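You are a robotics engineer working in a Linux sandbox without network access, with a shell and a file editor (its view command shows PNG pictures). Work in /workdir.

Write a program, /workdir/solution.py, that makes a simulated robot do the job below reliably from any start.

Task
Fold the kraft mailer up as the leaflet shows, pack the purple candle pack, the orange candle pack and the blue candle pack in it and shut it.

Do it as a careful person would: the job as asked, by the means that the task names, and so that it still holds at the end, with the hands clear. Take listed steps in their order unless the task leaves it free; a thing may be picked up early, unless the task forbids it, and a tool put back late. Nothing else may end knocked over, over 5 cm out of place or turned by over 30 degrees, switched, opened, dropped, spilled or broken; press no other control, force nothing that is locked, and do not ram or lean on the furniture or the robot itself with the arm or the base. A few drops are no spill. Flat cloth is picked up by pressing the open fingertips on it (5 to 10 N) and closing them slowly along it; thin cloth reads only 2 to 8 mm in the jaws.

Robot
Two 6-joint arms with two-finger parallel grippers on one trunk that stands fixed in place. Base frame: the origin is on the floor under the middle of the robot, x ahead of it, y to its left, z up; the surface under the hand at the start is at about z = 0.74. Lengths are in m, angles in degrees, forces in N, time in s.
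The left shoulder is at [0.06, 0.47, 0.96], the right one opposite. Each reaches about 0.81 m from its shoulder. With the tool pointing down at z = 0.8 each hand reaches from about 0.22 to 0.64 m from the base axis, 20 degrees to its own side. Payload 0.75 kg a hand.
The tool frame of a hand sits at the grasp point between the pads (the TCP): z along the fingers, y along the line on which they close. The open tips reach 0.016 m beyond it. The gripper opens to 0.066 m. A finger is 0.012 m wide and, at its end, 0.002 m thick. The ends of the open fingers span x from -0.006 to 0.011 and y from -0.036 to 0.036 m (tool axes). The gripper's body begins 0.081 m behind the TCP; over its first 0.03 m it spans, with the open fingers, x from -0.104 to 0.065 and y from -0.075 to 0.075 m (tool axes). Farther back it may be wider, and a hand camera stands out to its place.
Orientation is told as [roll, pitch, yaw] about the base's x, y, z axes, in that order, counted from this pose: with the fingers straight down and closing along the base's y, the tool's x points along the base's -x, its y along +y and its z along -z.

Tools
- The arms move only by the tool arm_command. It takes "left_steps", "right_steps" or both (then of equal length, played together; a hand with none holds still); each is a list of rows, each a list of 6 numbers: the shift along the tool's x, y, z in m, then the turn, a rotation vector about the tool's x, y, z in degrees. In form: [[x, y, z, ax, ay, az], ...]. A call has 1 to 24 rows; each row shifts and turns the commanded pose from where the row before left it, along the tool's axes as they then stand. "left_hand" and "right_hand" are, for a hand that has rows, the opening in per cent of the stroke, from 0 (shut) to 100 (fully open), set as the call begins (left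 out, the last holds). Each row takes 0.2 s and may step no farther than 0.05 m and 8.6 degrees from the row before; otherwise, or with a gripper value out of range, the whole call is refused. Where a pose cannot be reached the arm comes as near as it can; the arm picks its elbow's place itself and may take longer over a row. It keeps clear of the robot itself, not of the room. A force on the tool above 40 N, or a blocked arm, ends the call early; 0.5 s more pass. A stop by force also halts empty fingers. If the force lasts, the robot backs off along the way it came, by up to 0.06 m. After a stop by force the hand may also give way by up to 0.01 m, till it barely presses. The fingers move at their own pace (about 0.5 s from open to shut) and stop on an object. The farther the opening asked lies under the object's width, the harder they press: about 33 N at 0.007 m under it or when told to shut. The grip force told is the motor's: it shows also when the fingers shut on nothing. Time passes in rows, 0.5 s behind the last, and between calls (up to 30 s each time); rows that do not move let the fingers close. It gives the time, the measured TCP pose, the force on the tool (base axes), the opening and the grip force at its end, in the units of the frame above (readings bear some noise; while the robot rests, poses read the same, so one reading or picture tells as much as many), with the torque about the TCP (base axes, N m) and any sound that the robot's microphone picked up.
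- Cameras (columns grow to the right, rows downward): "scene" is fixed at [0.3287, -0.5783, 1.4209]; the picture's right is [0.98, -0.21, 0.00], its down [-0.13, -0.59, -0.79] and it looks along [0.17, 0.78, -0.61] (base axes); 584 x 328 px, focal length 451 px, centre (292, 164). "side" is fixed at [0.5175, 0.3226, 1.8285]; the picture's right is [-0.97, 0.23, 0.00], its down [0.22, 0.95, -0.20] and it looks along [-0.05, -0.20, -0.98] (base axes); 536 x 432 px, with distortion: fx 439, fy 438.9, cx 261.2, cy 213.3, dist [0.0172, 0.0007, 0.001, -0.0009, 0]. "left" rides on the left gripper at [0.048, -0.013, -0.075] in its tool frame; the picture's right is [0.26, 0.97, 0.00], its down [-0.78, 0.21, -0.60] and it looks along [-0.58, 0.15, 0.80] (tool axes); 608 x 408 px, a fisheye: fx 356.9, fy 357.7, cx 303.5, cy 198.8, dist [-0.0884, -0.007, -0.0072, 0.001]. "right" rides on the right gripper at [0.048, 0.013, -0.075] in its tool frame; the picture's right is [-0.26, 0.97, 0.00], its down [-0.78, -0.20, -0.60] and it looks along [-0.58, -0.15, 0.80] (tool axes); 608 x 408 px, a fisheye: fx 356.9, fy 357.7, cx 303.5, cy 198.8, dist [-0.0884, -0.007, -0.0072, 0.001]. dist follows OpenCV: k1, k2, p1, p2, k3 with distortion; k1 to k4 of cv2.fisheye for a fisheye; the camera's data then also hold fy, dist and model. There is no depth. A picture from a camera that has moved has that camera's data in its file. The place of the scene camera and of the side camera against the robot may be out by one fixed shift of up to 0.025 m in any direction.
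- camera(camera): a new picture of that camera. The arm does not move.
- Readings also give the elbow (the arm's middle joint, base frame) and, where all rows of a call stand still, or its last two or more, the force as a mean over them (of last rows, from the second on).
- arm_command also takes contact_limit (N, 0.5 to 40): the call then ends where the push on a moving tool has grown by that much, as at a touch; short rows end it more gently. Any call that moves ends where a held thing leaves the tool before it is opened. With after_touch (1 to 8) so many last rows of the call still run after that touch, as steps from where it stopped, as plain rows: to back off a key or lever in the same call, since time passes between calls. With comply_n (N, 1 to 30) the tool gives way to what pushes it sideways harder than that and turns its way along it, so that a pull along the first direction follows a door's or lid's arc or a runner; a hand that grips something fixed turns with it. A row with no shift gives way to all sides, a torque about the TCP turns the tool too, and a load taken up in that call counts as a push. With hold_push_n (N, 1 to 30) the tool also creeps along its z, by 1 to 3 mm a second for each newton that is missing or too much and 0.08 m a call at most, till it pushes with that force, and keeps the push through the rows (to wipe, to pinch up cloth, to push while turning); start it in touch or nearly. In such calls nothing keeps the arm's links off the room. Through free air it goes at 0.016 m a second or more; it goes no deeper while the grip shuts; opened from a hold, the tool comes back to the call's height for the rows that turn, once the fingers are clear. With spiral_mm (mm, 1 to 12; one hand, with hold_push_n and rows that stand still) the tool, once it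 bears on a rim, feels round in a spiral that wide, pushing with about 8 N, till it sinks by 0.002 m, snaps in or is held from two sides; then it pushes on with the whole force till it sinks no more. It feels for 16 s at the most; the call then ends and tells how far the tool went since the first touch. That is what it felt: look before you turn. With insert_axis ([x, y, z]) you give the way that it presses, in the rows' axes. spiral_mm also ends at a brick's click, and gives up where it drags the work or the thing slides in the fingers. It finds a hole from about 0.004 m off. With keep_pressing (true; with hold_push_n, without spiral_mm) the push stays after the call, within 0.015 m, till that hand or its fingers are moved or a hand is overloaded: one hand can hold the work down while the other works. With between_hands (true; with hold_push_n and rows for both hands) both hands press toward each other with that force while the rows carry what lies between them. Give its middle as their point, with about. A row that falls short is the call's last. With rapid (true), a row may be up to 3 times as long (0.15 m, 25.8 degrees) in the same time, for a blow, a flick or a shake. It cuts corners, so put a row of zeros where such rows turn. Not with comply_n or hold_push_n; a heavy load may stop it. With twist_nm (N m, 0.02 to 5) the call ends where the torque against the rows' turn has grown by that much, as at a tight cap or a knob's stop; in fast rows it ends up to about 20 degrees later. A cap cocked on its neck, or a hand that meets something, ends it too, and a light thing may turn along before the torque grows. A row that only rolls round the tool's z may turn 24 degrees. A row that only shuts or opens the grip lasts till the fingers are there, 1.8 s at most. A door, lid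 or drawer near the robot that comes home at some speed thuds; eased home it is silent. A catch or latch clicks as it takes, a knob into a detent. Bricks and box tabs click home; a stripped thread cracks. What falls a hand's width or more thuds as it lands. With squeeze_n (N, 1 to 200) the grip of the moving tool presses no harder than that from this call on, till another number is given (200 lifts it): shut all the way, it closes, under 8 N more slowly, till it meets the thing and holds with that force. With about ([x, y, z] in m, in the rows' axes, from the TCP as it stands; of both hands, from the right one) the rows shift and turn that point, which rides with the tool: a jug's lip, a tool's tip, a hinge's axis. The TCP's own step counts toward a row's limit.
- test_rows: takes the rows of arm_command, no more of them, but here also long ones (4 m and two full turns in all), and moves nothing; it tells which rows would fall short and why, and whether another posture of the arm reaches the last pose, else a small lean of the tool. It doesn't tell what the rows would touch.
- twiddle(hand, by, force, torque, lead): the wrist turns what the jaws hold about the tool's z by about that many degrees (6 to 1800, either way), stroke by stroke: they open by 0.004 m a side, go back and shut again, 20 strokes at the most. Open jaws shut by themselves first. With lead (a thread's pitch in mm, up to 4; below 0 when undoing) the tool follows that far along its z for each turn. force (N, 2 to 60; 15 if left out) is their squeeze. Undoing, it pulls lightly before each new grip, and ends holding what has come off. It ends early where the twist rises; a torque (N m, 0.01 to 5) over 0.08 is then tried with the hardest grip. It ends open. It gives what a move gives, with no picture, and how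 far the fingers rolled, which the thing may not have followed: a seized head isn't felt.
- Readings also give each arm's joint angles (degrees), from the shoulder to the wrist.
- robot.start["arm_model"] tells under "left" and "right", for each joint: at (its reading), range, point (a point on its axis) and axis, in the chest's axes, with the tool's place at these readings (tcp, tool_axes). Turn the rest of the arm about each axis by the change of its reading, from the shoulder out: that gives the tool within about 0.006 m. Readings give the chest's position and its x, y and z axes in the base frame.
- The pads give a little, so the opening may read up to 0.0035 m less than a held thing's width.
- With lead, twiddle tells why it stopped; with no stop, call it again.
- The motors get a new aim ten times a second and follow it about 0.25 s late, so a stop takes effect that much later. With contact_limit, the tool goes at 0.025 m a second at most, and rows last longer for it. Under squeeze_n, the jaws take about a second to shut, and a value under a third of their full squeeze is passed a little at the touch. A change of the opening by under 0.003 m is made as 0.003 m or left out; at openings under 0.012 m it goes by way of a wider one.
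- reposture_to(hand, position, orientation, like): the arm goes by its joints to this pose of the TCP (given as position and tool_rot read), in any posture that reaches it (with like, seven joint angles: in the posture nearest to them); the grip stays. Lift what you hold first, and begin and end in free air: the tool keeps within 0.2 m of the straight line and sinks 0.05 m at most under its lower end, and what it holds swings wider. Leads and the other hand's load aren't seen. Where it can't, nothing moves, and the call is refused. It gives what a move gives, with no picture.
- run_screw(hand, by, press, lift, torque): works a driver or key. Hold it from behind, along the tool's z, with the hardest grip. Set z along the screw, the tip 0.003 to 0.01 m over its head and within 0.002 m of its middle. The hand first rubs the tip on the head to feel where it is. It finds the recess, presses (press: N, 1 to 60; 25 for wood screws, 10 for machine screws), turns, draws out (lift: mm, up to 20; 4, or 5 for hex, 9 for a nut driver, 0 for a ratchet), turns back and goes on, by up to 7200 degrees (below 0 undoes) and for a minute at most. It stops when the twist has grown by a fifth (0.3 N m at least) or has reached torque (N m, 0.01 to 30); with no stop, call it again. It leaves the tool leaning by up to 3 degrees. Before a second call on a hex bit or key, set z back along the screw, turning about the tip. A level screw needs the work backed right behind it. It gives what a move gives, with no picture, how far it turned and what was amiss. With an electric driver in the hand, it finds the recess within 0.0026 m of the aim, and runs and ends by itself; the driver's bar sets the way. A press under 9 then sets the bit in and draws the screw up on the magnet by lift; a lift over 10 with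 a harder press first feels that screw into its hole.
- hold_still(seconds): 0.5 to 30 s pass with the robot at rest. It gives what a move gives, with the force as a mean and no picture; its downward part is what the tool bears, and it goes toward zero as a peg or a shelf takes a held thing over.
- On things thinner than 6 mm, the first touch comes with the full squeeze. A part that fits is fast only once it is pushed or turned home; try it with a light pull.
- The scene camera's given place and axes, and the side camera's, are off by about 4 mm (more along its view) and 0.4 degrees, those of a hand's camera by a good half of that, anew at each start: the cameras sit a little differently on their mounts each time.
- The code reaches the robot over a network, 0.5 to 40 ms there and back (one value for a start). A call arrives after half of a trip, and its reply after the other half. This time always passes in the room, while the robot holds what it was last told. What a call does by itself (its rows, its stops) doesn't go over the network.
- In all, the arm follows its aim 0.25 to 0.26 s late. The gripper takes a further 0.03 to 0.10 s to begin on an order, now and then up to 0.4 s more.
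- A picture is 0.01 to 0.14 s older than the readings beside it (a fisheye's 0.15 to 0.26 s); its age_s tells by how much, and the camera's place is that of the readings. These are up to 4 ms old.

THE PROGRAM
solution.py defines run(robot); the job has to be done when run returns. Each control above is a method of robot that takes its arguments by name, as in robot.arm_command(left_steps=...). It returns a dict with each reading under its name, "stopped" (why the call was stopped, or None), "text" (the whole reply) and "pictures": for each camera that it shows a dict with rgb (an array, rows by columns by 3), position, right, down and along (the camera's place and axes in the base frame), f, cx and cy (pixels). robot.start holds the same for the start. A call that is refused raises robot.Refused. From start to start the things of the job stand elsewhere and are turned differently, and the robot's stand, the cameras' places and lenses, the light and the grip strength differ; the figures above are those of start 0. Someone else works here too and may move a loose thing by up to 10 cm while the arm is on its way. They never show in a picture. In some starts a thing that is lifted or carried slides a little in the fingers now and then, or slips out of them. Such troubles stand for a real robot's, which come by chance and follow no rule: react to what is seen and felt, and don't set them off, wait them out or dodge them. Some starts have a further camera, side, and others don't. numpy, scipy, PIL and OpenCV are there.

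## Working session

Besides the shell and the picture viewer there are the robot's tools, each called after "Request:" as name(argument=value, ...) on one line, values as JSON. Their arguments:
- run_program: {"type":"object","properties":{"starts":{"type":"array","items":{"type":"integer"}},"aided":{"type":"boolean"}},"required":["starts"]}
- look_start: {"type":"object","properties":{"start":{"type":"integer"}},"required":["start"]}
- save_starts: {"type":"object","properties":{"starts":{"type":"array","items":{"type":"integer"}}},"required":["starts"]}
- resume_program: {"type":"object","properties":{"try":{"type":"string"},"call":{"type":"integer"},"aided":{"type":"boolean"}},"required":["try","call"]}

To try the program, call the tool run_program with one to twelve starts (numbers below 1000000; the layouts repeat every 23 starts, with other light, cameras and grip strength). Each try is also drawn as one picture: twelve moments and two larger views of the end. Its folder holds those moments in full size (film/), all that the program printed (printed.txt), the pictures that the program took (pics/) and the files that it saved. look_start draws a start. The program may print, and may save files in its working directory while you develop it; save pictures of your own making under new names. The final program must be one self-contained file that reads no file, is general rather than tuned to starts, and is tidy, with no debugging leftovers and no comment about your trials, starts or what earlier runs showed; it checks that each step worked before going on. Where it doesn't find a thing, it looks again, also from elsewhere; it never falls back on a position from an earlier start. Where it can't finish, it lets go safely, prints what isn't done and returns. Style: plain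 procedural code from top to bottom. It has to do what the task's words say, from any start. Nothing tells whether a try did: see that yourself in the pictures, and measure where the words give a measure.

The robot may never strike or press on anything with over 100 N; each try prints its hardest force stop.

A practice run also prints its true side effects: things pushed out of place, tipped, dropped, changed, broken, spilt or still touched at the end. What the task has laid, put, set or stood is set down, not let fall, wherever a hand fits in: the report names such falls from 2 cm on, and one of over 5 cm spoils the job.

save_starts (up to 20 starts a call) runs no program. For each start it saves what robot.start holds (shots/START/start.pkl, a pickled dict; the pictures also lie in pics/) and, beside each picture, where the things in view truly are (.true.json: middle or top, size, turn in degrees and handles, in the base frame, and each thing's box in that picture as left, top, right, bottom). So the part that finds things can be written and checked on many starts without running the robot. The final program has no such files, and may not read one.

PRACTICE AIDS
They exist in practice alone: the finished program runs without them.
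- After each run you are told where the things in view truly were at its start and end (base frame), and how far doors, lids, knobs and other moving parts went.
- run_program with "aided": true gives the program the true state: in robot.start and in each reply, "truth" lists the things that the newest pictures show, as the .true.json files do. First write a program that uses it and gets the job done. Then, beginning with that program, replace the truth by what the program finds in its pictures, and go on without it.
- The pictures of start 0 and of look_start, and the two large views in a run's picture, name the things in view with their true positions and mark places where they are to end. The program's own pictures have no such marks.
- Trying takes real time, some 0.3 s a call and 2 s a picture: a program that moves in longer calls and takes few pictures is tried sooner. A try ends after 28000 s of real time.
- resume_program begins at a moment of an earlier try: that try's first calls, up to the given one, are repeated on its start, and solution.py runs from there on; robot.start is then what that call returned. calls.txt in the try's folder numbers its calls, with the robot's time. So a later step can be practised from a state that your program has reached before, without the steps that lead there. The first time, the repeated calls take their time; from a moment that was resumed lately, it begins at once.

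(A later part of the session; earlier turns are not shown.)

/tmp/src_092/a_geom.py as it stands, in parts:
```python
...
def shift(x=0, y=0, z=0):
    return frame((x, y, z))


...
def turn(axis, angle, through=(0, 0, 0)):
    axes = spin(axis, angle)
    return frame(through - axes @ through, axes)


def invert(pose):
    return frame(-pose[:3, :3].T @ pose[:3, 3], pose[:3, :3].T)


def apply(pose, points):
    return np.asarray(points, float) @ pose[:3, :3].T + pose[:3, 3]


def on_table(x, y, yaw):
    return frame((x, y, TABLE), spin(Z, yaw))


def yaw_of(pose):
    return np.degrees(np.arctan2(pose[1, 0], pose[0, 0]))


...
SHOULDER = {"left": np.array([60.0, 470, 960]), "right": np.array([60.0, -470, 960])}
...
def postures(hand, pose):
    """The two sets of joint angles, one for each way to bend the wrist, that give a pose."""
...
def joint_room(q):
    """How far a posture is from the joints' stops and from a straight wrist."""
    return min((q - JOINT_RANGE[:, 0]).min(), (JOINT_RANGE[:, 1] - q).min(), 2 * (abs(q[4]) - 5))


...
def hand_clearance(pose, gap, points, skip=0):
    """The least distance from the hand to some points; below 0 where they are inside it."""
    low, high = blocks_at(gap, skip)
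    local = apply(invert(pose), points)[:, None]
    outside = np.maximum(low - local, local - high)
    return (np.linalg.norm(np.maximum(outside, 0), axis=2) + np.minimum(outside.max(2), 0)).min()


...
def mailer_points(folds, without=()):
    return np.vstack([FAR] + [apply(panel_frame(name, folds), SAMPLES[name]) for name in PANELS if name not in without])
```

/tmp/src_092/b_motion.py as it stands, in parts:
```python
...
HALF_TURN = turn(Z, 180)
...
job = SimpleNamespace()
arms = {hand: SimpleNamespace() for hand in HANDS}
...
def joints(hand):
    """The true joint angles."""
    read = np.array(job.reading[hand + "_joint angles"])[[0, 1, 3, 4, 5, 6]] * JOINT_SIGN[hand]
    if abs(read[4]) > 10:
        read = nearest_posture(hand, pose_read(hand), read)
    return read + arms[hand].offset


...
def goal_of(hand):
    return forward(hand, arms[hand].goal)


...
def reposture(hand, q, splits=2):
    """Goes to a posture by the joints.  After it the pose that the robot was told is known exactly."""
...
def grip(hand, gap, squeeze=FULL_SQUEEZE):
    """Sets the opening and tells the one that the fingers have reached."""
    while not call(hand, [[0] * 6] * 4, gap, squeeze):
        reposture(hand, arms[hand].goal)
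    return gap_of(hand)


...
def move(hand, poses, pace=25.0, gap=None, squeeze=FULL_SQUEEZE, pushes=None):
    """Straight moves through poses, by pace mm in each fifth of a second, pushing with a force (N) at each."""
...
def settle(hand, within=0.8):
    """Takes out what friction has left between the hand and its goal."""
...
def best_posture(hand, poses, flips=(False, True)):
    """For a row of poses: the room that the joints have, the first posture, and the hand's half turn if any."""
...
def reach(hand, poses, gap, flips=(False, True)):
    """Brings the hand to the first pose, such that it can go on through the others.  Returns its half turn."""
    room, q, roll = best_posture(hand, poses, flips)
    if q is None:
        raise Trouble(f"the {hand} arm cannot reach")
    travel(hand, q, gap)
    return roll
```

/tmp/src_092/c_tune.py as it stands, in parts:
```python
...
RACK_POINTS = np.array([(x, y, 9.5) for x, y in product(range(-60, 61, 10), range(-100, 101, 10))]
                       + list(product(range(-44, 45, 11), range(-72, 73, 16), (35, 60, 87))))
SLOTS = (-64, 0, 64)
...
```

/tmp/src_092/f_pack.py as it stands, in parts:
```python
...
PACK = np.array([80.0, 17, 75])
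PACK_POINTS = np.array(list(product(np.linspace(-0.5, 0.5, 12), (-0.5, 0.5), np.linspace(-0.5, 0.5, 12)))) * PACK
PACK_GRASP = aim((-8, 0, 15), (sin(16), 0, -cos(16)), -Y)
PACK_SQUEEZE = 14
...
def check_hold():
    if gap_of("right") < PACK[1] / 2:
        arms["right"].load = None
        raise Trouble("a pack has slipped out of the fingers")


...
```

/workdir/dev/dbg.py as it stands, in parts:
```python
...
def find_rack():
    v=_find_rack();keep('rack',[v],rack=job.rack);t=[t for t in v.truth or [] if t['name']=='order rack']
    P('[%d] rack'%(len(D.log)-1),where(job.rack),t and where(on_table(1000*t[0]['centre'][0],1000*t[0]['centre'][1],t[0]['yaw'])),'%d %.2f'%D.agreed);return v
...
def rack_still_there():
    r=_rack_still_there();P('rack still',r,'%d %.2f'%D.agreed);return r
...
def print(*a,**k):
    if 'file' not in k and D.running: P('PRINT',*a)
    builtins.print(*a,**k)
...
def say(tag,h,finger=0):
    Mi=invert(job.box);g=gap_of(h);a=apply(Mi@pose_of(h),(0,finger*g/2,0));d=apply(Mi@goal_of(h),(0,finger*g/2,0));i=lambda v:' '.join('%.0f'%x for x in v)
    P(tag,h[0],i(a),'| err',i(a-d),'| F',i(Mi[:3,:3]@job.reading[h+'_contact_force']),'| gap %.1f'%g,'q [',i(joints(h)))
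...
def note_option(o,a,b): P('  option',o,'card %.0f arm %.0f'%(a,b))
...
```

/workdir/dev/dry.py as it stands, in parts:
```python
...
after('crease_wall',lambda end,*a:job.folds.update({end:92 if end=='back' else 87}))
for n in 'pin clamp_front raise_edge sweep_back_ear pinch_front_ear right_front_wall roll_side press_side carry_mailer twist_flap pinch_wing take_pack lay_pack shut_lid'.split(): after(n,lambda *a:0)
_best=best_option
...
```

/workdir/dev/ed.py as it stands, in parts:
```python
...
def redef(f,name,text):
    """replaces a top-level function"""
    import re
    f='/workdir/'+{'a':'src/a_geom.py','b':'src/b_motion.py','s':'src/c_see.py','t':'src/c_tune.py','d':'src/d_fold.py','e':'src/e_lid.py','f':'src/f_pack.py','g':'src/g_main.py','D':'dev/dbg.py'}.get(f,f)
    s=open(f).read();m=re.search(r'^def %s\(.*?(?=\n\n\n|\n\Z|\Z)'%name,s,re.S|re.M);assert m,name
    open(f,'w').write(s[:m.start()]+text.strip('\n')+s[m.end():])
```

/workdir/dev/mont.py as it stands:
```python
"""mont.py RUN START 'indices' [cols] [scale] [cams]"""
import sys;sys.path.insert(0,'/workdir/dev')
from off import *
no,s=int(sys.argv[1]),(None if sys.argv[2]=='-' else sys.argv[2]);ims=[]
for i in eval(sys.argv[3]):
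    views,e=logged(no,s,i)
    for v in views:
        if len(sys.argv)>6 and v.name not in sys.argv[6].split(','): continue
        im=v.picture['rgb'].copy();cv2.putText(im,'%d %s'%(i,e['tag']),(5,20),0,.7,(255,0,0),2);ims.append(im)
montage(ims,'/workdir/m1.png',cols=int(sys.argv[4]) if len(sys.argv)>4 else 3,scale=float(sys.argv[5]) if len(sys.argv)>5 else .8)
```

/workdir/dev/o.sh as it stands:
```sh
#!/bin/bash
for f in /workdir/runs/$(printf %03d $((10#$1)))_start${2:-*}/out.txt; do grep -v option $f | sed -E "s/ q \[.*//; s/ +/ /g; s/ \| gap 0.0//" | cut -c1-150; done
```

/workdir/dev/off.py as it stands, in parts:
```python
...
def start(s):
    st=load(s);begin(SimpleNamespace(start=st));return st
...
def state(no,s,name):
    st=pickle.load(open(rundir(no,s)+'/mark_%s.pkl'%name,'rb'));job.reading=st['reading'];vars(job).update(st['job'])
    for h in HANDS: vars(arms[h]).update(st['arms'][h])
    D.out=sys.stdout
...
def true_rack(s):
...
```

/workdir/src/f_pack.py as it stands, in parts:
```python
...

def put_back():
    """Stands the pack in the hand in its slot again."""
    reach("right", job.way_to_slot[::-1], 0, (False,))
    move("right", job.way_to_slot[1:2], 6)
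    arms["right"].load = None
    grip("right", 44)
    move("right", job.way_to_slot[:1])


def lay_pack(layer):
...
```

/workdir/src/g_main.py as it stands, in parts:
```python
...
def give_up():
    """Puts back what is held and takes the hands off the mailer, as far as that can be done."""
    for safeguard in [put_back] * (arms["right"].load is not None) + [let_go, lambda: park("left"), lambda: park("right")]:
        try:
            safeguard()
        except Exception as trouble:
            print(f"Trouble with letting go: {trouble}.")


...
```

```bash
cd /workdir; sed -n 1,200p src/d_fold.py
```

```text
# ---------------------------------------------------------------- working on the card
# The left hand works while the right one pins the mailer down.  A piece of work is a list of stages in the
# mailer's frame.  Once the mailer is turned round, that frame is mirrored, so the side worked on is always "left".

EAR, WING = "left front ear", "left wing"
FRONT_PLACE = (412, 238, -107), (403, 252, -107)
WING_PLACE = (346, 235, -102), (346, 245, -102)
BACK_PLACE = (398, 240, -94), (378, 258, -98)
PACK_PLACE = (376, 112, -88), (368, 150, -84)
SHUT_PLACE = (405, 160, -94), (405, 175, -94)
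WALL_OF = {EAR: "front", WING: "back"}
ROLL = ("left outer", "left top", "left inner")


def in_room(pose, box=None):
    pose = (job.box if box is None else box) @ pose
    return pose @ np.diag([1, np.sign(np.linalg.det(pose)), 1, 1])


def stage(pose, gap=0, push=(0, 0, 0), folds=None, touch=()):
    """A hand's pose, its opening and push (N), the folds at that time, and the panels that its tips may touch."""
    return SimpleNamespace(pose=pose, gap=gap, push=np.array(push, float), folds={**job.folds, **(folds or {})}, touch=touch)


def clearance(at):
    """How far the hand stays from the table, the card and the rack at a stage."""
    room = min(hand_clearance(at.pose, at.gap, mailer_points(at.folds, at.touch)), hand_corners(at.pose, at.gap, 40)[:, 2].min() + 4,
               hand_clearance(in_room(at.pose), at.gap, job.obstacles) - 6)
    for name in at.touch:
        room = min(room, hand_clearance(at.pose, at.gap, apply(panel_frame(name, at.folds), SAMPLES[name]), 30) + 6)
    return room


def best_option(hand, options, plan, least):
    """The stages of the option that leaves the hand and the arm most room, and the posture to begin them in."""
    best, chosen = least, None
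    for option in options:
        stages = plan(*option)
        room = 8
        for at in stages:
            room = room if room <= best else min(room, clearance(at))
        if room > best:
            play_room, q, _ = best_posture(hand, [in_room(at.pose) for at in stages], (False,))
            note_option(option, room, play_room)
            if q is not None and min(room, play_room - 4) > best:
                best, chosen = min(room, play_room - 4), (stages, q)
    if chosen is None:
        raise Trouble(f"the {hand} hand finds no room to work")
    return chosen


def still_there():
    """Looks at the mailer once more when a hand has arrived, and tells whether it is still about where it was."""
    before = job.box
    if not locate_mailer(take_views(cameras_on_mailer()), {}) and not job.pinned:
        raise Trouble("the mailer is not where it was")
    return steps_between(before, job.box, 10, 4) < 1


def choose(hand, options, plan, least=-5):
    """Takes the hand to the first stage of the best option.  Returns its stages."""
    options = list(options)
    for _ in range(3):
        stages, q = best_option(hand, options, plan, least)
        travel(hand, q, stages[0].gap)
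        if still_there():
            break
    return stages


def play(hand, stages, pace=15.0, squeeze=FULL_SQUEEZE):
    for gap, group in groupby(stages, lambda at: at.gap):
        group = list(group)
        move(hand, [in_room(at.pose) for at in group], pace, gap, squeeze, [job.box[:3, :3] @ at.push for at in group])


def fingertip(place, tilt, toward, roll, normal=None):
    """Shut fingers that lean by tilt toward an azimuth.  At roll 0 they close in the plane in which they lean,
    at 270 the camera is underneath.  With a normal, they touch a face at place."""
    pose = aim(place, leaning(tilt, toward), spin(Z, toward) @ (-cos(tilt), 0, sin(tilt))) @ turn(Z, roll)
    if normal is not None:
        pose[:3, 3] += normal * (np.abs(normal @ pose[:3, :2]) @ (5, 2))
    return pose


def backed(pose, distance):
    return pose @ shift(z=-distance)


def withdraw(hand, distance=50, up=0):
    """Draws the hand back along the fingers, or more upward where the arm can't follow."""
    for share in (1, 0.7, 0.4, 0):
        raised = shift(z=up) @ goal_of(hand)
        poses = [raised, shift(z=0.6 * distance * (1 - share)) @ backed(raised, share * distance)]
        path = trace(hand, arms[hand].goal, poses)
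        if path and min(joint_room(q) for q in path) > -3:
            break
    move(hand, poses)


def rest_of(bend):
    """Where a fold springs back to after it was held at an angle."""
    return 0.63 * (bend - 10)


def unpin():
    if job.pinned:
        job.pinned = False
        if arms["right"].clamping:
            press("right", 0)
            grip("right", 30)
        withdraw("right", 60, 12)


def pin(*spots, force=27, azimuths=(-113, -100, -126, -140, -155, -87)):
    """Presses the mailer on the table with the right fingertips, at the spot where they have most room."""
    unpin()
    lying = [name for name in PANELS if panel_frame(name, job.folds)[2, 2] > 0.98]

    def plan(place, tilt, toward):
        way = job.box[:3, :3].T @ (cos(toward), sin(toward), 0)
        spot = fingertip((*place, CARD), tilt, np.degrees(np.arctan2(way[1], way[0])), 270, Z)
        return [stage(pose, touch=lying) for pose in (backed(shift(z=12) @ spot, 40), shift(z=12) @ spot, shift(z=-1) @ spot)]

    stages = choose("right", product(spots, (44, 36, 51), azimuths), plan)
    job.pinned, arms["right"].clamping = True, False
    play("right", stages[1:], 12)
    press("right", force)
    say("pin", "right")


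def astray():
    return steps_between(job.box, job.place, 17, 6) > 1


def clamp_front(places, force=28):
    """Takes the front wall with the right hand, slides the mailer back to its place if it has strayed, and holds it down."""
    def plan(x, tilt):
        spot = fingertip((x, -WALL_HINGE - 1.5, 44 + max(0, x - 40) / 4), tilt, 0, 270)
        return [stage(pose, 30) for pose in (backed(shift(z=40) @ spot, 20), shift(z=40) @ spot, spot)]

    stages = choose("right", product(places, (50, 44, 56, 38)), plan)
    job.pinned = arms["right"].clamping = True
    play("right", stages[1:], 12)
    if grip("right", 0) < 0.8:
        raise Trouble("the fingers missed the front wall")
    reposture("right", joints("right"))
    if astray():
        move("right", [job.place @ invert(job.box) @ goal_of("right")], 10)
        job.box = job.place
    press("right", force)
    say("clamp", "right")


def brace(force):
    """Lets the right hand lean (N, in the mailer's frame) against a push that the left one is about to give."""
    arm = arms["right"]
    drive("right", [arm.goal] * 3, pushes=np.linspace(arm.push, arm.push * Z + job.box[:3, :3] @ force, 4)[1:])


def drag_blank(by, askew):
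    """Slides the flat blank under the fingertips.  It follows about half of the way, and turns if pulled off its middle."""
    middle, aside = apply(job.box, (0, 58, CARD - 1)), np.cross(Z, unit(by))
    for lever, ahead, share in ((140, -0.25, 1), (110, -0.25, 1), (110, 0, 0.8), (80, -0.3, 0.7), (40, 0.2, 0.5), (0, -0.25, 0.5)):
        start = aim(middle + lever * np.clip(askew / 12, -1, 1) * aside + ahead * by, -Z, aside)
        end = frame(share * by) @ start
        if best_posture("left", [shift(z=30) @ start, start, end])[0] > 0 and np.linalg.norm(end[:2, 3] - SHOULDER["left"][:2]) < 570:
            break
    roll = reach("left", [shift(z=30) @ start, start, end], 30)
    if not still_there():
        return
    move("left", [start @ roll], 10)
    press("left", 12)
    move("left", [end @ roll], 30, pushes=[np.maximum(arms["left"].push, -18)])
    withdraw("left", 50, 12)
    job.box = frame(0.5 * share * by) @ job.box


def raise_edge(hinge_x, edge_x, y, push=11, top=62):
    """Lifts a flap off the table: one open fingertip pushes on its edge and carries it round its fold."""
    hinge, gap = np.array([hinge_x, y, 0.0]), 28
    to_pin = apply(invert(job.box), pose_of("right")[:3, 3]) - (edge_x, y, 0)
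    slant = to_pin[1] / to_pin[0]

    def ray(angle):
        return np.array([-cos(angle), 0, sin(angle)])

    def at(radius, angle, z=0, force=(0, 0, 0), turned=None):
        tilt = 14 - 0.7 * (angle if turned is None else turned)
        along, up = np.array([sin(tilt), 0, -cos(tilt)]), np.array([cos(tilt), 0, sin(tilt)])
        force = force + force[0] * slant * Y
        return stage(aim(hinge + radius * ray(angle) + z * Z + up * gap / 2, along, up) @ roll, gap, force)

    def fingertip_at():
        return min((apply(invert(job.box) @ pose_of("left"), side * gap / 2 * Y) - hinge for side in (1, -1)), key=lambda tip: tip[0])

    radius, roll = hinge_x - edge_x, np.eye(4)
    outline = [at(radius + 8, 0, 35), at(radius + 8, 0), at(radius, top / 2), at(radius, top), at(radius + 20, 20, 40)]
```

```bash
cd /workdir; dev/o.sh 92 37 | tail -40 | cut -c1-220; ls runs/092_start37; cat dev/off.py | head -80
```

```text
#841 t1257 gripped r 279 -8 65 | err -1 1 3 | F 4 -4 2 | gap 15.9
#843 t1260 lifted r 281 -10 132 | err 1 -2 0 | F -1 0 -5 | gap 15.9
#849 t1267 [78] look (368 152 -84) d(1 -0 -0) E(-0 -2 -0) 367 0.95 
#850 t1267 [79] ~over (370 149 -84) 
#852 t1271 stood r -25 1 55 | err 0 1 3 | F 10 -6 9 | gap 15.9
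#853 t1271 [80] ~stood (370 149 -84) 
#858 t1279 [81] ~opened (370 149 -84) 
#861 t1282 [82] ~laid (370 149 -84) 
#862 t1282 packs (-27 8 11 y84 t180)
#869 t1289 [83] LOOK (369 153 -84) d(-1 0 -0) E(0 -1 -0) 711 0.97 li=-0/-1 1s
#876 t1297 [84] look (369 153 -84) d(-0 0 0) E(0 -1 0) 597 0.98 
#881 t1304 felt l -20 1 20 | err 0 1 5 | F -1 0 9
#889 t1312 [85] LOOK (369 153 -84) d(0 -0 -0) E(0 -1 -0) 707 0.97 li=-0/-1 1s
#899 t1326 [86] rack (431 -75 -32) (431 -78 -32) 108 0.96
#905 t1330 rack still True 127 0.89
#910 t1338 gripped r 228 31 63 | err -1 -1 1 | F -9 8 -0 | gap 15.9
#912 t1340 lifted r 228 30 132 | err -0 -1 -0 | F -0 -0 -5 | gap 15.9
#918 t1347 [87] look (369 152 -84) d(1 -0 0) E(0 -2 0) 375 0.96 
#919 t1347 [88] ~over (370 149 -84) 
#921 t1350 stood r -16 0 71 | err 0 0 1 | F -4 3 8 | gap 15.9
#922 t1350 [89] ~stood (370 149 -84) 
#927 t1359 [90] ~opened (370 149 -84) 
#930 t1362 [91] ~laid (370 149 -84) 
#931 t1362 packs (-26 8 11 y84 t180) (-28 9 28 y85 t180)
#938 t1367 [92] LOOK (369 153 -84) d(-1 0 -0) E(0 -1 -0) 706 0.96 li=-0/-1 1s
#945 t1375 [93] look (369 153 -84) d(0 -0 0) E(0 -1 0) 592 0.98 
#950 t1382 felt l -19 -0 37 | err 1 -0 5 | F 0 -1 7
#958 t1390 [94] LOOK (369 153 -84) d(0 0 -0) E(0 -1 -0) 703 0.96 li=0/-1 1s
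#968 t1404 [95] rack (430 -76 -31) (430 -79 -32) 105 0.93
#968 t1404 PRINT Trouble with taking a candle pack to the mailer: the right arm cannot reach.
#977 t1411 [96] LOOK (369 153 -84) d(-0 0 -0) E(0 -1 -0) 705 0.97 li=-0/-1 1s
#987 t1425 [97] rack (430 -76 -31) (430 -79 -32) 108 0.96
#987 t1425 PRINT Trouble with taking a candle pack to the mailer: the right arm cannot reach.
#996 t1432 [98] LOOK (369 153 -84) d(-0 0 0) E(1 -1 -0) 705 0.96 li=-0/-1 1s
#1006 t1446 [99] rack (430 -76 -31) (430 -79 -32) 110 0.97
#1006 t1446 PRINT Trouble with taking a candle pack to the mailer: the right arm cannot reach.
#1015 t1453 [100] LOOK (369 153 -84) d(0 -0 -0) E(0 -1 -0) 708 0.96 li=-0/-1 1s
#1015 t1453 FAILED Trouble('taking a candle pack to the mailer did not work') achieve:1945 < pack_mailer:2124 < do_job:2181
#1017 t1456 PRINT Stopped, because taking a candle pack to the mailer did not work. Not done: packing the candle packs, folding the left wing and the 
#1017 t1456 real 2130
calls.txt
film
film.png
log.pkl
mark_back.pkl
mark_calibrated.pkl
mark_ears.pkl
mark_ears2.pkl
mark_front.pkl
mark_placed.pkl
mark_side.pkl
mark_side2.pkl
mark_turned.pkl
mark_turned2.pkl
mark_walls.pkl
mark_wing.pkl
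out.txt
pics
printed.txt
solution.py
"""offline access to the sources"""
import sys,os,glob,pickle,time;sys.path.insert(0,'/workdir/dev')
_src=''.join(open(f).read() for f in sorted(glob.glob('/workdir/src/[a-y]_*.py')))+open('/workdir/dev/dbg.py').read()
exec(compile(_src,'sources','exec'))
from cam import load,truth
from vis import montage
def start(s):
    st=load(s);begin(SimpleNamespace(start=st));return st
def true_box(s):
    t=truth(s)['kraft mailer'];return on_table(1000*t['centre'][0],1000*t['centre'][1],t['yaw'])
def diff(a,b):
    d=invert(b)@a;return np.r_[d[:2,3],yaw_of(d)]
def drawn(shape,view,reach=3,zoom=1):
    match_edges(shape,view,reach);e=view.edges;im=view.picture['rgb'].copy()
    uv=project(view.picture,apply(invert(camera_pose(view)),e.points))
    if view.name not in HANDS and len(uv):
        c=np.clip(uv.mean(0)-(101,68),0,(im.shape[1]-203,im.shape[0]-136)).astype(int);im=cv2.resize(im[c[1]:c[1]+136,c[0]:c[0]+203],None,fx=3,fy=3,interpolation=cv2.INTER_CUBIC);uv=(uv-c)*3+1
    for u,r,c in zip(uv,e.rim,e.clear):
        cv2.circle(im,tuple((u*8).astype(int).tolist()),10,((0,0,255) if r else (0,255,255)) if c>.3 else ((255,0,0) if r else (255,0,255)),-1,cv2.LINE_AA,3)
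    return im
def rundir(no,s=None): return sorted(glob.glob('/workdir/runs/%03d_start%s'%(no,'*' if s is None else s))+glob.glob('/workdir/runs/%03d_*'%no)*(s is None))[0]
def state(no,s,name):
    st=pickle.load(open(rundir(no,s)+'/mark_%s.pkl'%name,'rb'));job.reading=st['reading'];vars(job).update(st['job'])
    for h in HANDS: vars(arms[h]).update(st['arms'][h])
    D.out=sys.stdout
def logged(no,s,i):
    """the views of a log entry, with the job's state of that time"""
    d=rundir(no,s);e=pickle.load(open(d+'/log.pkl','rb'))['log'][i]
    calls=[int(l.split()[0]) for l in open(d+'/calls.txt') if l.strip().endswith('camera')]
    files=sorted((f for f in glob.glob(d+'/pics/*.png') if not os.path.basename(f).startswith('000')),key=lambda f:int(os.path.basename(f).split('_')[0]))
    at=dict(zip(calls[::-1],files[::-1]));views=[]
    for v in e['views']:
        rgb=cv2.imread(at[v['call']])[...,::-1].copy()
        if 'picture' not in v: views.append(SimpleNamespace(name=v['name'],picture=dict(rgb=rgb)));continue
        red,green,blue=np.moveaxis(cv2.GaussianBlur(rgb.astype(np.float32),(0,0),0.7)+8,2,0)
        views.append(SimpleNamespace(**{**v,'picture':dict(v['picture'],rgb=rgb)},slip=np.zeros(6),brown=(red-blue)/(red+blue)+(red-green)/(red+green),light=np.log(red+green)))
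    if 'off' in e:
        job.mounts=e['mounts'];job.box=e['box'];job.folds=dict(e['folds'])
        for h in HANDS: arms[h].offset=e['off'][h]
    return views,e
def true_rack(s):
    import json
    for f in sorted(glob.glob('/workdir/shots/%d/pics/*.true.json'%s)):
        j=json.load(open(f));L=j if isinstance(j,list) else [v for v in j.values() if isinstance(v,list)][0]
        for t in L:
            if isinstance(t,dict) and t.get('name')=='order rack': return on_table(1000*t['centre'][0],1000*t['centre'][1],t['yaw'])
    ps=[t for f in glob.glob('/workdir/shots/%d/pics/*.true.json'%s) for v in json.load(open(f)).values() if isinstance(v,list) for t in v if isinstance(t,dict) and t.get('name')=='candle pack']
    c=np.unique([t['centre'] for t in ps],axis=0) if ps else np.array([[.4,-.3,0]])
    return on_table(*1000*c.mean(0)[:2],ps[0]['yaw'] if ps else 0)
```

```bash
cd /workdir; export OMP_NUM_THREADS=1; cat > /tmp/t1.py <<'E'
import sys;sys.path.insert(0,'/workdir/dev');import off;from off import *
start(14);state(92,37,'placed')
job.rack=on_table(430,-76,-31);job.obstacles=apply(job.rack,RACK_POINTS)
print(job.box[:3,3],yaw_of(job.box),np.linalg.det(job.box),{k:round(v) for k,v in job.folds.items()})
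mailer = apply(job.box, mailer_points(job.folds))
print(goal_of('left')[:3,3])
for slot in SLOTS:
  pack = job.rack @ shift(0, slot, 47)
  for name,grasp in (('a',pack @ PACK_GRASP),('b', pack @ HALF_TURN @ PACK_GRASP)):
    for lift in (70,50):
      w=[shift(z=lift-10) @ grasp, grasp, shift(z=lift) @ grasp]
      print(slot,name,lift,grasp[:3,3].round(),grasp[:3,2].round(2),'arm %.1f'%best_posture("right", w, (False,))[0],[round(hand_clearance(p,44,mailer)) for p in w],[[round(joint_room(q)) for q in postures('right',p)] for p in w])
E
python3 /tmp/t1.py; grep -n "room pack" runs/092_start*/out.txt | cut -c1-120 | head -50; sed -n 1,140p src/a_geom.py
```

```text
[368.4929 153.2555 740.    ] -83.97719670738127 0.9999999999999999 {'base': 0, 'front': 88, 'back': 88, 'lid': 0, 'tuck': 0, 'left front ear': 90, 'left back ear': 90, 'left wing': -5, 'left outer': 90, 'left top': 92, 'left inner': 88, 'right front ear': 90, 'right back ear': 90, 'right wing': 97, 'right outer': 90, 'right top': 92, 'right inner': 88}
[351.3581 283.044  950.8127]
-64 a 70 [ 390. -127.  802.] [ 0.24 -0.14 -0.96] arm 36.3 [116, 104, 120] [[42, 7], [36, 8], [43, 6]]
-64 a 50 [ 390. -127.  802.] [ 0.24 -0.14 -0.96] arm 36.3 [110, 104, 112] [[40, 7], [36, 8], [41, 7]]
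-64 b 70 [ 404. -135.  802.] [-0.24  0.14 -0.96] arm 30.7 [146, 142, 147] [[36, 4], [31, 5], [36, 4]]
-64 b 50 [ 404. -135.  802.] [-0.24  0.14 -0.96] arm 30.7 [144, 142, 146] [[34, 4], [31, 5], [35, 4]]
0 a 70 [423. -72. 802.] [ 0.24 -0.14 -0.96] arm 24.9 [57, 47, 57] [[29, 6], [25, 6], [30, 5]]
0 a 50 [423. -72. 802.] [ 0.24 -0.14 -0.96] arm 24.9 [54, 47, 57] [[28, 6], [25, 6], [29, 6]]
0 b 70 [437. -80. 802.] [-0.24  0.14 -0.96] arm 18.2 [101, 98, 101] [[22, 4], [18, 4], [22, 4]]
0 b 50 [437. -80. 802.] [-0.24  0.14 -0.96] arm 18.2 [100, 98, 101] [[21, 4], [18, 4], [21, 4]]
64 a 70 [456. -17. 802.] [ 0.24 -0.14 -0.96] arm -inf [7, 3, 10] [[2, 2], [6, 5], []]
64 a 50 [456. -17. 802.] [ 0.24 -0.14 -0.96] arm 5.3 [5, 3, 5] [[7, 5], [6, 5], [5, 5]]
64 b 70 [470. -25. 802.] [-0.24  0.14 -0.96] arm -inf [57, 52, 60] [[], [], []]
64 b 50 [470. -25. 802.] [-0.24  0.14 -0.96] arm -inf [56, 52, 56] [[], [], []]
"""Folds a kraft mailer, packs three candle packs in it and shuts it.

Lengths are in mm and angles in degrees unless a name says otherwise.  A pose is a 4 x 4 matrix.
A hand's pose is that of the point between its fingertips, with the tool's axes.
"""
from itertools import groupby, product
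from types import SimpleNamespace

import cv2
import numpy as np
from scipy.optimize import least_squares
from scipy.spatial import cKDTree
from scipy.spatial.transform import Rotation

TABLE = 740.0
HANDS = ("left", "right")
X, Y, Z = np.eye(3)
FAR = np.array([[5000.0, 0, 0]])


class Trouble(Exception):
    """A step cannot be done, or did not work."""


# ---------------------------------------------------------------- geometry

def sin(angle):
    return np.sin(np.radians(angle))


def cos(angle):
    return np.cos(np.radians(angle))


def unit(vector):
    vector = np.asarray(vector, float)
    return vector / np.linalg.norm(vector, axis=-1, keepdims=True)


def wrap(angle):
    return (angle + 180) % 360 - 180


def frame(place=(0, 0, 0), axes=np.eye(3)):
    pose = np.eye(4)
    pose[:3, :3] = axes
    pose[:3, 3] = place
    return pose


def shift(x=0, y=0, z=0):
    return frame((x, y, z))


def spin(axis, angle):
    """Matrix of a turn about a unit axis."""
    k = np.array([[0, -axis[2], axis[1]], [axis[2], 0, -axis[0]], [-axis[1], axis[0], 0]])
    return np.eye(3) + sin(angle) * k + (1 - cos(angle)) * k @ k


def turn(axis, angle, through=(0, 0, 0)):
    axes = spin(axis, angle)
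    return frame(through - axes @ through, axes)


def invert(pose):
    return frame(-pose[:3, :3].T @ pose[:3, 3], pose[:3, :3].T)


def apply(pose, points):
    return np.asarray(points, float) @ pose[:3, :3].T + pose[:3, 3]


def on_table(x, y, yaw):
    return frame((x, y, TABLE), spin(Z, yaw))


def yaw_of(pose):
    return np.degrees(np.arctan2(pose[1, 0], pose[0, 0]))


def rotation_between(a, b):
    return Rotation.from_matrix(a[:3, :3].T @ b[:3, :3]).as_rotvec(degrees=True)


def blend(a, b, share):
    axes = a[:3, :3] @ Rotation.from_rotvec(share * rotation_between(a, b), degrees=True).as_matrix()
    return frame(a[:3, 3] + share * (b[:3, 3] - a[:3, 3]), axes)


def steps_between(a, b, length, angle):
    return max(np.linalg.norm(b[:3, 3] - a[:3, 3]) / length, np.linalg.norm(rotation_between(a, b)) / angle)


def aim(tip, along, across):
    """A hand's pose: fingertips at tip, pointing along, closing as nearly as can be across."""
    along = unit(along)
    across = unit(across - along * np.dot(across, along))
    return frame(tip, np.column_stack([np.cross(across, along), across, along]))


def leaning(tilt, toward):
    """The direction of fingers whose hand leans by tilt toward the given azimuth."""
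    return np.array([-sin(tilt) * cos(toward), -sin(tilt) * sin(toward), -cos(tilt)])


# ---------------------------------------------------------------- the arms

SHOULDER = {"left": np.array([60.0, 470, 960]), "right": np.array([60.0, -470, 960])}
JOINT_SIGN = {"left": np.array([-1, 1, 1, -1, 1, -1]), "right": np.ones(6)}
JOINT_RANGE = np.array([[-175, 175], [-104, 70], [18, 178], [-169, 169], [-105, 126], [-171, 171]])
UPPER_ARM = np.array([59.5, 0, 300])
FOREARM = 300.0
TIP = np.array([2.0, 0, 18])  # from the tool's grasp point
HAND_LENGTH = np.array([0, 0, 200.0]) + TIP
DOWN = np.diag([-1.0, 1, -1])
OPEN = 66.0


def arm_links(hand, q):
    """The hand's pose, and a point on and the direction of each joint's axis."""
    r1 = spin(Z, q[0])
    r2 = r1 @ spin(Y, q[1])
    r3 = r2 @ spin(Y, q[2])
    r4 = r3 @ spin(Z, q[3])
    r5 = r4 @ spin(Y, q[4])
    r6 = r5 @ spin(Z, q[5])
    elbow = SHOULDER[hand] + r2 @ UPPER_ARM
    wrist = elbow + FOREARM * r3[:, 2]
    points = np.array([SHOULDER[hand], SHOULDER[hand], elbow, wrist, wrist, wrist])
    axes = np.array([r1[:, 2], r2[:, 1], r3[:, 1], r4[:, 2], r5[:, 1], r6[:, 2]])
    return frame(wrist + r6 @ HAND_LENGTH, r6), points, axes


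def forward(hand, q):
    return arm_links(hand, q)[0]


def postures(hand, pose):
    """The two sets of joint angles, one for each way to bend the wrist, that give a pose."""
```

```bash
cd /workdir; export OMP_NUM_THREADS=1; grep -n "RACK" src/a_geom.py src/c_see.py | head; cat > /tmp/t2.py <<'E'
import sys;sys.path.insert(0,'/workdir/dev');import off;from off import *
for s in range(23):
    r=true_rack(s);d=[]
    for slot in SLOTS:
        pack=r@shift(0,slot,47)
        d.append(min(np.linalg.norm(apply(g,(0,0,-218))-SHOULDER['right']) for g in (pack @ PACK_GRASP, pack @ HALF_TURN @ PACK_GRASP)))
    print(s,r[:2,3].round(),round(yaw_of(r)),np.round(d))
E
python3 /tmp/t2.py; for d in runs/09[012]_start* runs/08*_start*; do echo $d $(grep -E "\] rack \(" $d/out.txt | sed -E 's/.*rack \([^)]*\) (\([^)]*\)).*/\1/' | uniq | tr '\n' ' '); done | awk 'NF>4' | cut -c1-160
```

```text
src/c_see.py:23:RACK = model_of({"base": mirrored([(60, -100), (60, 100)])}, 9.5)
0 [368. -90.] -89 [399. 442. 490.]
1 [ 383. -220.] 174 [417. 366. 319.]
2 [ 381. -311.] -90 [277. 338. 399.]
3 [ 322. -327.] -179 [287. 246. 216.]
4 [ 360. -103.] -81 [384. 435. 488.]
5 [356. -86.] -105 [402. 426. 458.]
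6 [ 372. -124.] -85 [376. 426. 478.]
7 [ 369. -162.] -79 [350. 406. 464.]
8 [ 352. -152.] -99 [344. 380. 423.]
9 [350. -94.] -96 [387. 422. 462.]
10 [ 379. -104.] -91 [396. 439. 486.]
11 [ 370. -167.] -94 [344. 389. 438.]
12 [ 433. -210.] -88 [368. 425. 483.]
13 [ 376. -103.] -95 [395. 434. 478.]
14 [429. -77.] -30 [467. 530. 594.]
15 [ 336. -131.] -94 [349. 387. 431.]
16 [ 364. -259.] -90 [284. 340. 398.]
17 [ 396. -159.] 46 [403. 393. 394.]
18 [ 355. -109.] 96 [476. 424. 376.]
19 [ 346. -125.] -88 [358. 403. 452.]
20 [ 373. -101.] -97 [396. 432. 474.]
21 [ 347. -111.] -94 [371. 409. 452.]
22 [ 355. -292.] -102 [257. 306. 361.]
runs/090_start2 (381 -311 -90) (379 -311 -90)
runs/091_start11 (370 -167 -94) (369 -167 -94)
runs/091_start15 (336 -131 -94) (335 -131 -94)
runs/091_start16 (364 -259 -90) (363 -259 -90)
runs/091_start19 (346 -125 -88) (347 -125 -88) (348 -125 -88)
runs/091_start20 (373 -101 -97) (372 -101 -97) (372 -101 -96)
runs/091_start22 (355 -292 -102) (356 -292 -102) (355 -292 -102)
runs/091_start7 (369 -162 -79) (368 -162 -79)
runs/092_start23 (368 -90 -89) (369 -90 -89)
runs/092_start24 (383 -220 174) (383 -221 174)
runs/092_start25 (381 -311 -90) (380 -311 -90) (381 -311 -90)
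runs/092_start26 (322 -327 -179) (323 -327 -179)
runs/092_start27 (360 -103 -81) #764 t1191 [76] rack (363 -97 -80) [] 99 0.88 (360 -103 -81)
runs/092_start29 (372 -124 -85) (371 -124 -85)
runs/092_start32 (350 -94 -96) #812 t1262 [74] rack (354 -95 84) [] 101 0.93 (350 -94 -96) (351 -94 -96)
runs/092_start37 (429 -77 -30) (431 -78 -32) (430 -79 -32)
runs/092_start41 (355 -109 96) (353 -110 96)
runs/083_start20 (373 -101 -97) (372 -101 -97) (371 -101 -97)
runs/085_start14 (429 -77 -30) (430 -80 -31)
runs/085_start22 (355 -292 -102) (354 -292 -101)
runs/086_start0 (368 -90 -89) #914 t1275 [87] rack (365 -89 -89) [] 116 1.00 (368 -91 -89) (368 -92 -89)
runs/086_start14 (429 -77 -30) (416 -119 -19) (416 -120 -19)
runs/086_start18 (355 -109 96) (355 -110 96)
runs/086_start2 (381 -311 -90) (380 -311 -91)
runs/086_start9 (350 -94 -96) #800 t1231 [80] rack (354 -95 84) [] 101 0.92 (350 -94 -96) (349 -94 -96)
runs/088_start1 (383 -220 174) (383 -221 174)
runs/088_start10 (379 -104 -91) (378 -104 -91)
runs/088_start12 (433 -210 -88) (434 -210 -88) (432 -211 -88)
runs/088_start13 (376 -103 -95) (375 -103 -95)
runs/088_start2 (381 -311 -90) (382 -311 -90)
runs/088_start4 (360 -103 -81) (361 -103 -81)
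runs/088_start6 (372 -124 -85) (371 -124 -85)grep: runs/087_start0/out.txt: No such file or directory
```

```bash
cd /workdir; export OMP_NUM_THREADS=1; cat > /tmp/p1.py <<'E'
import sys;sys.path.insert(0,'/workdir/dev');from ed import *
redef('f','take_pack','''
def way_to_take(slot, facing, lean, lean_above):
    """The poses by which the hand comes down on a pack.  Leaning across the pack lets the arm reach farther."""
    pack, grasp = job.rack @ shift(0, slot, 47), facing @ PACK_GRASP
    return [pack @ shift(z=lift) @ turn(X, angle, grasp[:3, 3]) @ grasp for lift, angle in ((70, lean_above), (40, lean), (0, lean))]


def best_way_to_take(slot):
    mailer, rated = apply(job.box, mailer_points(job.folds)), []
    for (lean, lean_above), facing in product(((0, 0), (0, 12), (0, -12), (7, 15), (-7, -15)), (np.eye(4), HALF_TURN)):
        way = way_to_take(slot, facing, lean, lean_above)
        room = min(12, best_posture("right", way, (False,))[0], *(hand_clearance(pose, 44, mailer) for pose in way))
        note_option(("pack", lean, lean_above), room, room)
        rated.append((room - 1.5 * abs(lean), way))
    return max(rated, key=lambda pair: pair[0])[1]


def take_pack(slot):
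    """Lifts the pack out of a slot of the rack.  Tells whether there was one."""
    for _ in range(3):
        way = best_way_to_take(slot)
        reach("right", way, 44, (False,))
        if rack_still_there():
            break
        find_rack()
    move("right", way[1:], 12)
    settle("right")
    found = grip("right", 0, PACK_SQUEEZE) > PACK[1] / 2
    say("gripped", "right")
    reposture("right", joints("right"))
    move("right", way[1::-1], 12)
    say("lifted", "right")
    if found:
        arms["right"].load, job.way_to_slot = apply(invert(PACK_GRASP), PACK_POINTS), way
        check_hold()
    return found
''')
redef('f','put_back','''
def put_back():
    """Stands the pack in the hand in its slot again."""
    reach("right", job.way_to_slot, 0, (False,))
    move("right", job.way_to_slot[1:], 6)
    arms["right"].load = None
    grip("right", 44)
    move("right", job.way_to_slot[1::-1])
''')
E
python3 /tmp/p1.py; grep -n "def note_option" -A8 dev/dbg.py; dev/o.sh 92 40 | sed -n '/placed2/,$p' | head -75 | cut -c1-200
```

```text
120:def note_option(o,a,b): P('  option',o,'card %.0f arm %.0f'%(a,b))
121-def start_of(robot):
122-    m=[t for t in robot.start['truth'] if t['name']=='kraft mailer'][0]['centre']
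123-    s=min(OFF_XY,key=lambda k:np.hypot(OFF_XY[k][0]-m[0],OFF_XY[k][1]-m[1]))
124-    OFF.setdefault(s,{h:[0]*6 for h in HANDS});fresh(robot,s);P('start',s)
125-def rejoin(robot,s):
126-    r=robot.hold_still(seconds=.5);job.robot,job.reading=Counted(robot),r
127-    job.box, job.folds, job.obstacles, job.pinned = None, dict.fromkeys(PANELS, 0.0), [], False
128-    for h,arm in arms.items():
#1085 t1536 MARK placed2
#1092 t1542 [107] look (405 157 -94) d(0 0 0) E(-0 -1 1) 500 0.88 
#1097 t1550 clamp r 47 -57 44 | err 0 -0 0 | F 2 -0 30 | gap 1.8
#1105 t1561 [108] look (402 159 -94) d(-2 -4 -0) E(-2 0 -0) 341 0.87 
#1109 t1574 twisted l -97 49 120 | err -3 1 0 | F -4 -2 3 | gap 7.4
#1110 t1574 [109] ~twisted (396 156 -94) Lwi=68 Lto=87 Lin=93 Rto=88 Rin=92
#1121 t1593 [110] look (403 157 -94) d(1 1 0) E(-1 -0 0) 335 0.85 
#1125 t1604 pinched l -63 54 129 | err -1 -1 1 | F -0 -7 4 | gap 10.3
#1133 t1612 [111] LOOK (404 157 -94) d(-0 1 0) E(-0 -0 0) 336 0.96 li=0/-1 Lwi=95/97 2s
#1133 t1612 MARK wing2
#1141 t1629 [112] look (403 157 -94) d(0 -1 -0) E(-1 -0 0) 330 0.92 
#1143 t1632 !! arm_command stopped in row 12 (left hand): the held thing left the tool; the commanded pose is now the measured one ['stopped in row 12
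#1144 t1636 !! reposture_to stopped (left hand): the held thing left the tool; the commanded pose is now the measured one ['stopped (left hand): the h
#1149 t1648 twisted l 5 39 174 | err 15 -9 3 | F 5 0 2 | gap 8.5
#1150 t1648 [113] ~twisted (396 157 -93) li=9 tu=80 Rto=88 Rin=92
#1151 t1648 !! arm_command stopped in row 3 (left hand): the held thing left the tool; the commanded pose is now the measured one ['stopped in row 3 (
#1162 t1664 [114] LOOK (390 159 -93) d(-1 -12 1) E(-13 0 0) 260 0.68 li=3/7 tu=53 Lto*=92/86 2s
#1162 t1664 MARK tuck
#1174 t1683 [115] look (398 158 -93) d(1 7 -0) E(-4 -1 0) 466 0.78 tu*=53/45 Lto*=92/86 
#1176 t1687 stop r 1 -58 33 | err 1 -2 1 | F 15 -4 3
#1185 t1702 [116] look (401 158 -93) d(-0 3 0) E(-1 -1 0) 316 0.99 tu*=53/45 Lto*=92/86 
#1188 t1710 carried 25 l -34 7 133 | err -2 -1 3 | F -0 7 6 | gap 56.4
#1189 t1711 carried 33 l -34 4 123 | err -3 1 1 | F -0 8 3 | gap 51.1
#1190 t1713 carried 42 l -34 -2 116 | err -5 3 2 | F 0 9 4 | gap 50.8
#1195 t1714 [117] LOOK (404 157 -89) d(1 3 4) E(-1 -3 0) 263 0.85 li=60/61 tu=120/-39 Lto*=92/86 2s
#1196 t1717 carried 49 l -35 -5 110 | err -8 8 3 | F -0 10 6 | gap 50.4
#1197 t1718 carried 55 l -32 -14 101 | err -7 6 2 | F 0 9 5 | gap 50.4
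#1198 t1719 carried 61 l -29 -25 92 | err -4 -1 -2 | F -0 6 3 | gap 49.0
#1203 t1720 [118] LOOK (415 171 -67) d(-14 12 22) E(-1 -2 0) 335 0.83 li=81/81 tu=129/-25 Lto*=92/86 1s
#1204 t1725 carried 66 l -35 -24 85 | err -5 -2 -5 | F 4 4 -1 | gap 49.2
#1205 t1726 carried 71 l -34 -24 84 | err -5 -2 -5 | F -1 1 7 | gap 49.2
#1205 t1726 carried 71 l -34 -24 84 | err -5 -2 -5 | F -1 1 7 | gap 49.2
#1207 t1726 [119] ~ (409 170 -66) ba=91 fr=90 li=86 tu=-37 Lwi=93
#1210 t1733 home l -33 -32 78 | err -1 1 1 | F 0 3 16 | gap 57.5
#1212 t1733 [120] ~ (402 174 -62) ba=91 fr=90 li=89 tu=-46 Lwi=93 Rwi=95
#1225 t1748 [121] LOOK (420 178 -58) d(-5 8 8) E(-0 1 1) 629 0.95 li=45/42 tu=-10/-9 Lto*=92/86 3s
#1232 t1758 [122] look (420 177 -58) d(1 -0 0) E(-0 -0 1) 541 0.94 Lto*=92/86 
#1234 t1761 stop r 1 -58 32 | err 1 -2 0 | F 5 -11 5
#1242 t1772 [123] look (421 178 -58) d(0 1 1) E(-1 -1 0) 324 0.94 Lto*=92/86 
#1246 t1781 carried 47 l -20 -9 113 | err 2 3 6 | F 2 2 5 | gap 55.2
#1247 t1782 carried 47 l -21 -10 110 | err 3 2 7 | F 4 2 7 | gap 51.1
#1248 t1783 carried 48 l -23 -11 107 | err 2 2 6 | F -4 -2 5 | gap 50.8
#1253 t1784 [124] LOOK (418 188 -46) d(-10 3 12) E(1 -2 -0) 296 0.75 li=48/69 tu=111/-41 Lto*=92/86 1s
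#1254 t1788 carried 49 l -28 -8 107 | err 1 5 5 | F 5 5 -0 | gap 50.8
#1255 t1789 carried 55 l -26 -14 99 | err -1 4 2 | F -5 2 7 | gap 47.6
#1256 t1790 carried 61 l -28 -22 89 | err -5 -0 -3 | F -5 3 4 | gap 47.6
#1261 t1791 [125] LOOK (420 198 -37) d(-6 9 9) E(-0 -0 1) 317 0.72 li=79/82 tu=134/-17 Lto*=92/86 1s
#1262 t1794 carried 66 l -27 -24 85 | err -7 -5 -7 | F -5 1 5 | gap 48.1
#1263 t1796 carried 71 l -24 -22 83 | err -8 -3 -7 | F -7 2 5 | gap 50.8
#1263 t1796 carried 71 l -24 -22 83 | err -8 -3 -7 | F -7 2 5 | gap 50.8
#1265 t1796 [126] ~ (418 197 -36) ba=91 fr=90 li=86 tu=-25 Lwi=93
#1269 t1804 home l -24 -30 78 | err -2 2 1 | F -3 1 14 | gap 57.5
#1271 t1804 [127] ~ (409 193 -32) ba=91 fr=90 li=88 tu=-34 Lwi=93
#1282 t1819 [128] LOOK (417 198 -32) d(-2 -2 6) E(-0 0 0) 727 0.94 li=57/54 tu=-8/-7 Lto*=92/86 3s
#1282 t1819 PRINT Trouble with shutting the lid: the right hand finds no room to work.
#1289 t1825 [129] LOOK (417 198 -31) d(0 -0 0) E(-0 0 1) 724 0.95 li=57/54 tu=-8/-7 Lto*=92/86 3s
#1289 t1825 PRINT Trouble with shutting the lid: the right hand finds no room to work.
#1296 t1831 [130] LOOK (417 198 -31) d(-0 -0 -0) E(-0 0 1) 710 0.94 li=57/54 tu=-8/-7 Lto*=92/86 3s
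#1296 t1831 FAILED Trouble('shutting the lid did not work') achieve:1945 < shut_mailer:2161 < do_job:2181
#1298 t1836 PRINT Stopped, because shutting the lid did not work. Not done: shutting the lid.
#1298 t1836 real 2707
```

```bash
cd /workdir; sed -n '1138,1156p' runs/092_start40/calls.txt | cut -c1-260; grep -E "^#(114[0-9]|115[0-3]) " runs/092_start40/out.txt | cut -c1-420; grep -c "left the tool" runs/09[12]_start*/out.txt; grep -n "class Counted" -A32 dev/dbg.py
```

```text
1138 1629.4 s hold_still
1139 1629.4 s camera
1140 1629.5 s camera
1141 1629.5 s camera
1142 1632.1 s arm_command
1143 1635.8 s arm_command
1144 1636.7 s reposture_to
1145 1640.2 s reposture_to
1146 1641.0 s reposture_to
1147 1642.5 s arm_command
1148 1643.2 s reposture_to
1149 1647.8 s hold_still
1150 1647.8 s camera
1151 1649.3 s arm_command
1152 1650.0 s reposture_to
1153 1651.6 s arm_command
1154 1652.3 s reposture_to
1155 1654.9 s arm_command
1156 1656.7 s arm_command
#1141 t1629 [112] look  (403 157 -94) d(0 -1 -0) E(-1 -0 0) 330 0.92  
#1143 t1632   !! arm_command stopped in row 12 (left hand): the held thing left the tool; the commanded pose is now the measured one ['stopped in row 12 (left hand): the held thing left the tool; the commanded pose is now the measured one']
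#1144 t1636   !! reposture_to stopped (left hand): the held thing left the tool; the commanded pose is now the measured one ['stopped (left hand): the held thing left the tool; the commanded pose is now the measured one']
#1149 t1648 twisted l 5 39 174 | err 15 -9 3 | F 5 0 2 | gap 8.5 q [ -39 33 134 3 -84 94
#1150 t1648 [113] ~twisted (396 157 -93)  li=9 tu=80 Rto=88 Rin=92
#1151 t1648   !! arm_command stopped in row 3 (left hand): the held thing left the tool; the commanded pose is now the measured one ['stopped in row 3 (left hand): the held thing left the tool; the commanded pose is now the measured one']
runs/091_start11/out.txt:4
runs/091_start15/out.txt:2
runs/091_start16/out.txt:5
runs/091_start17/out.txt:0
runs/091_start19/out.txt:4
runs/091_start20/out.txt:3
runs/091_start21/out.txt:3
runs/091_start22/out.txt:3
runs/091_start7/out.txt:1
runs/092_start23/out.txt:8
runs/092_start24/out.txt:4
runs/092_start25/out.txt:4
runs/092_start26/out.txt:4
runs/092_start27/out.txt:2
runs/092_start28/out.txt:5
runs/092_start29/out.txt:5
runs/092_start31/out.txt:5
runs/092_start32/out.txt:6
runs/092_start37/out.txt:1
runs/092_start40/out.txt:4
runs/092_start41/out.txt:3
9:class Counted:
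10-    def __init__(s,r): s.r=r;s.start=r.start;s.Refused=r.Refused
11-    def __getattr__(s,k):
12-        def f(**kw):
13-            r=getattr(s.r,k)(**kw);D.n+=1
14-            if k=='camera': D.pic=D.n;D.truth=r.get('truth')
15-            if k!='camera':
16-                e=[l for l in r['text'].split('\n') if l and not l.startswith(('left','right','chest','clock','truth','stops so'))]
17-                if e or r['stopped']: P('  !!',k,r['stopped'],e)
18-            return r
19-        return f
20-def short(k): return {'left':'L','right':'R'}.get(k.split()[0],'')+''.join(w[:2] for w in k.split() if w not in SIDES)
21-def tname(n):
22-    n=n[13:].replace('outer wall','outer').replace('inner wall','inner').replace('wall top','top').replace(' wall','').replace('lid wing','wing').replace('tuck flap','tuck')
23-    return n
24-def told(truths):
25-    """the truth of some pictures as (box pose, folds), in the job's own (maybe mirrored) frame"""
26-    box,f,ax,packs=None,{},{},{}
27-    for tr in truths:
28-        for t in tr or []:
29-            if t['name']=='kraft mailer': box=on_table(1000*t['centre'][0],1000*t['centre'][1],t['yaw']);D.tilt=t.get('tilt',0)
30-            elif t['name']=='candle pack': packs[tuple(t['centre'])]=t
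31-            elif 'now' in t and t['name'].startswith('kraft'): f[tname(t['name'])]=t['now'];ax[tname(t['name'])]=np.array(t['axis'])
32-    D.packs=list(packs.values())
33-    if box is not None:
34-        lid=None
35-        for n,a in ax.items():
36-            a=box[:3,:3].T@a;s=SIDES.get(n.split()[0],0)
37-            if 'back ear' in n: f.setdefault('back',np.degrees(np.arctan2(-s*a[2],-s*a[1])))
38-            if 'front ear' in n: f.setdefault('front',np.degrees(np.arctan2(s*a[2],-s*a[1])))
39-            if 'wing' in n: lid=np.degrees(np.arctan2(-s*a[2],-s*a[1]))
40-        if lid is not None and 'back' in f: f.setdefault('lid',wrap(lid-f['back']))
41-    if job.box is not None and np.linalg.det(job.box)<0:
```

```bash
cd /workdir; export OMP_NUM_THREADS=1; python3 dev/mont.py 92 40 '[112,113,114,116,117]' 4 0.62 2>&1 | tail -3
```

```text
(no output)
```

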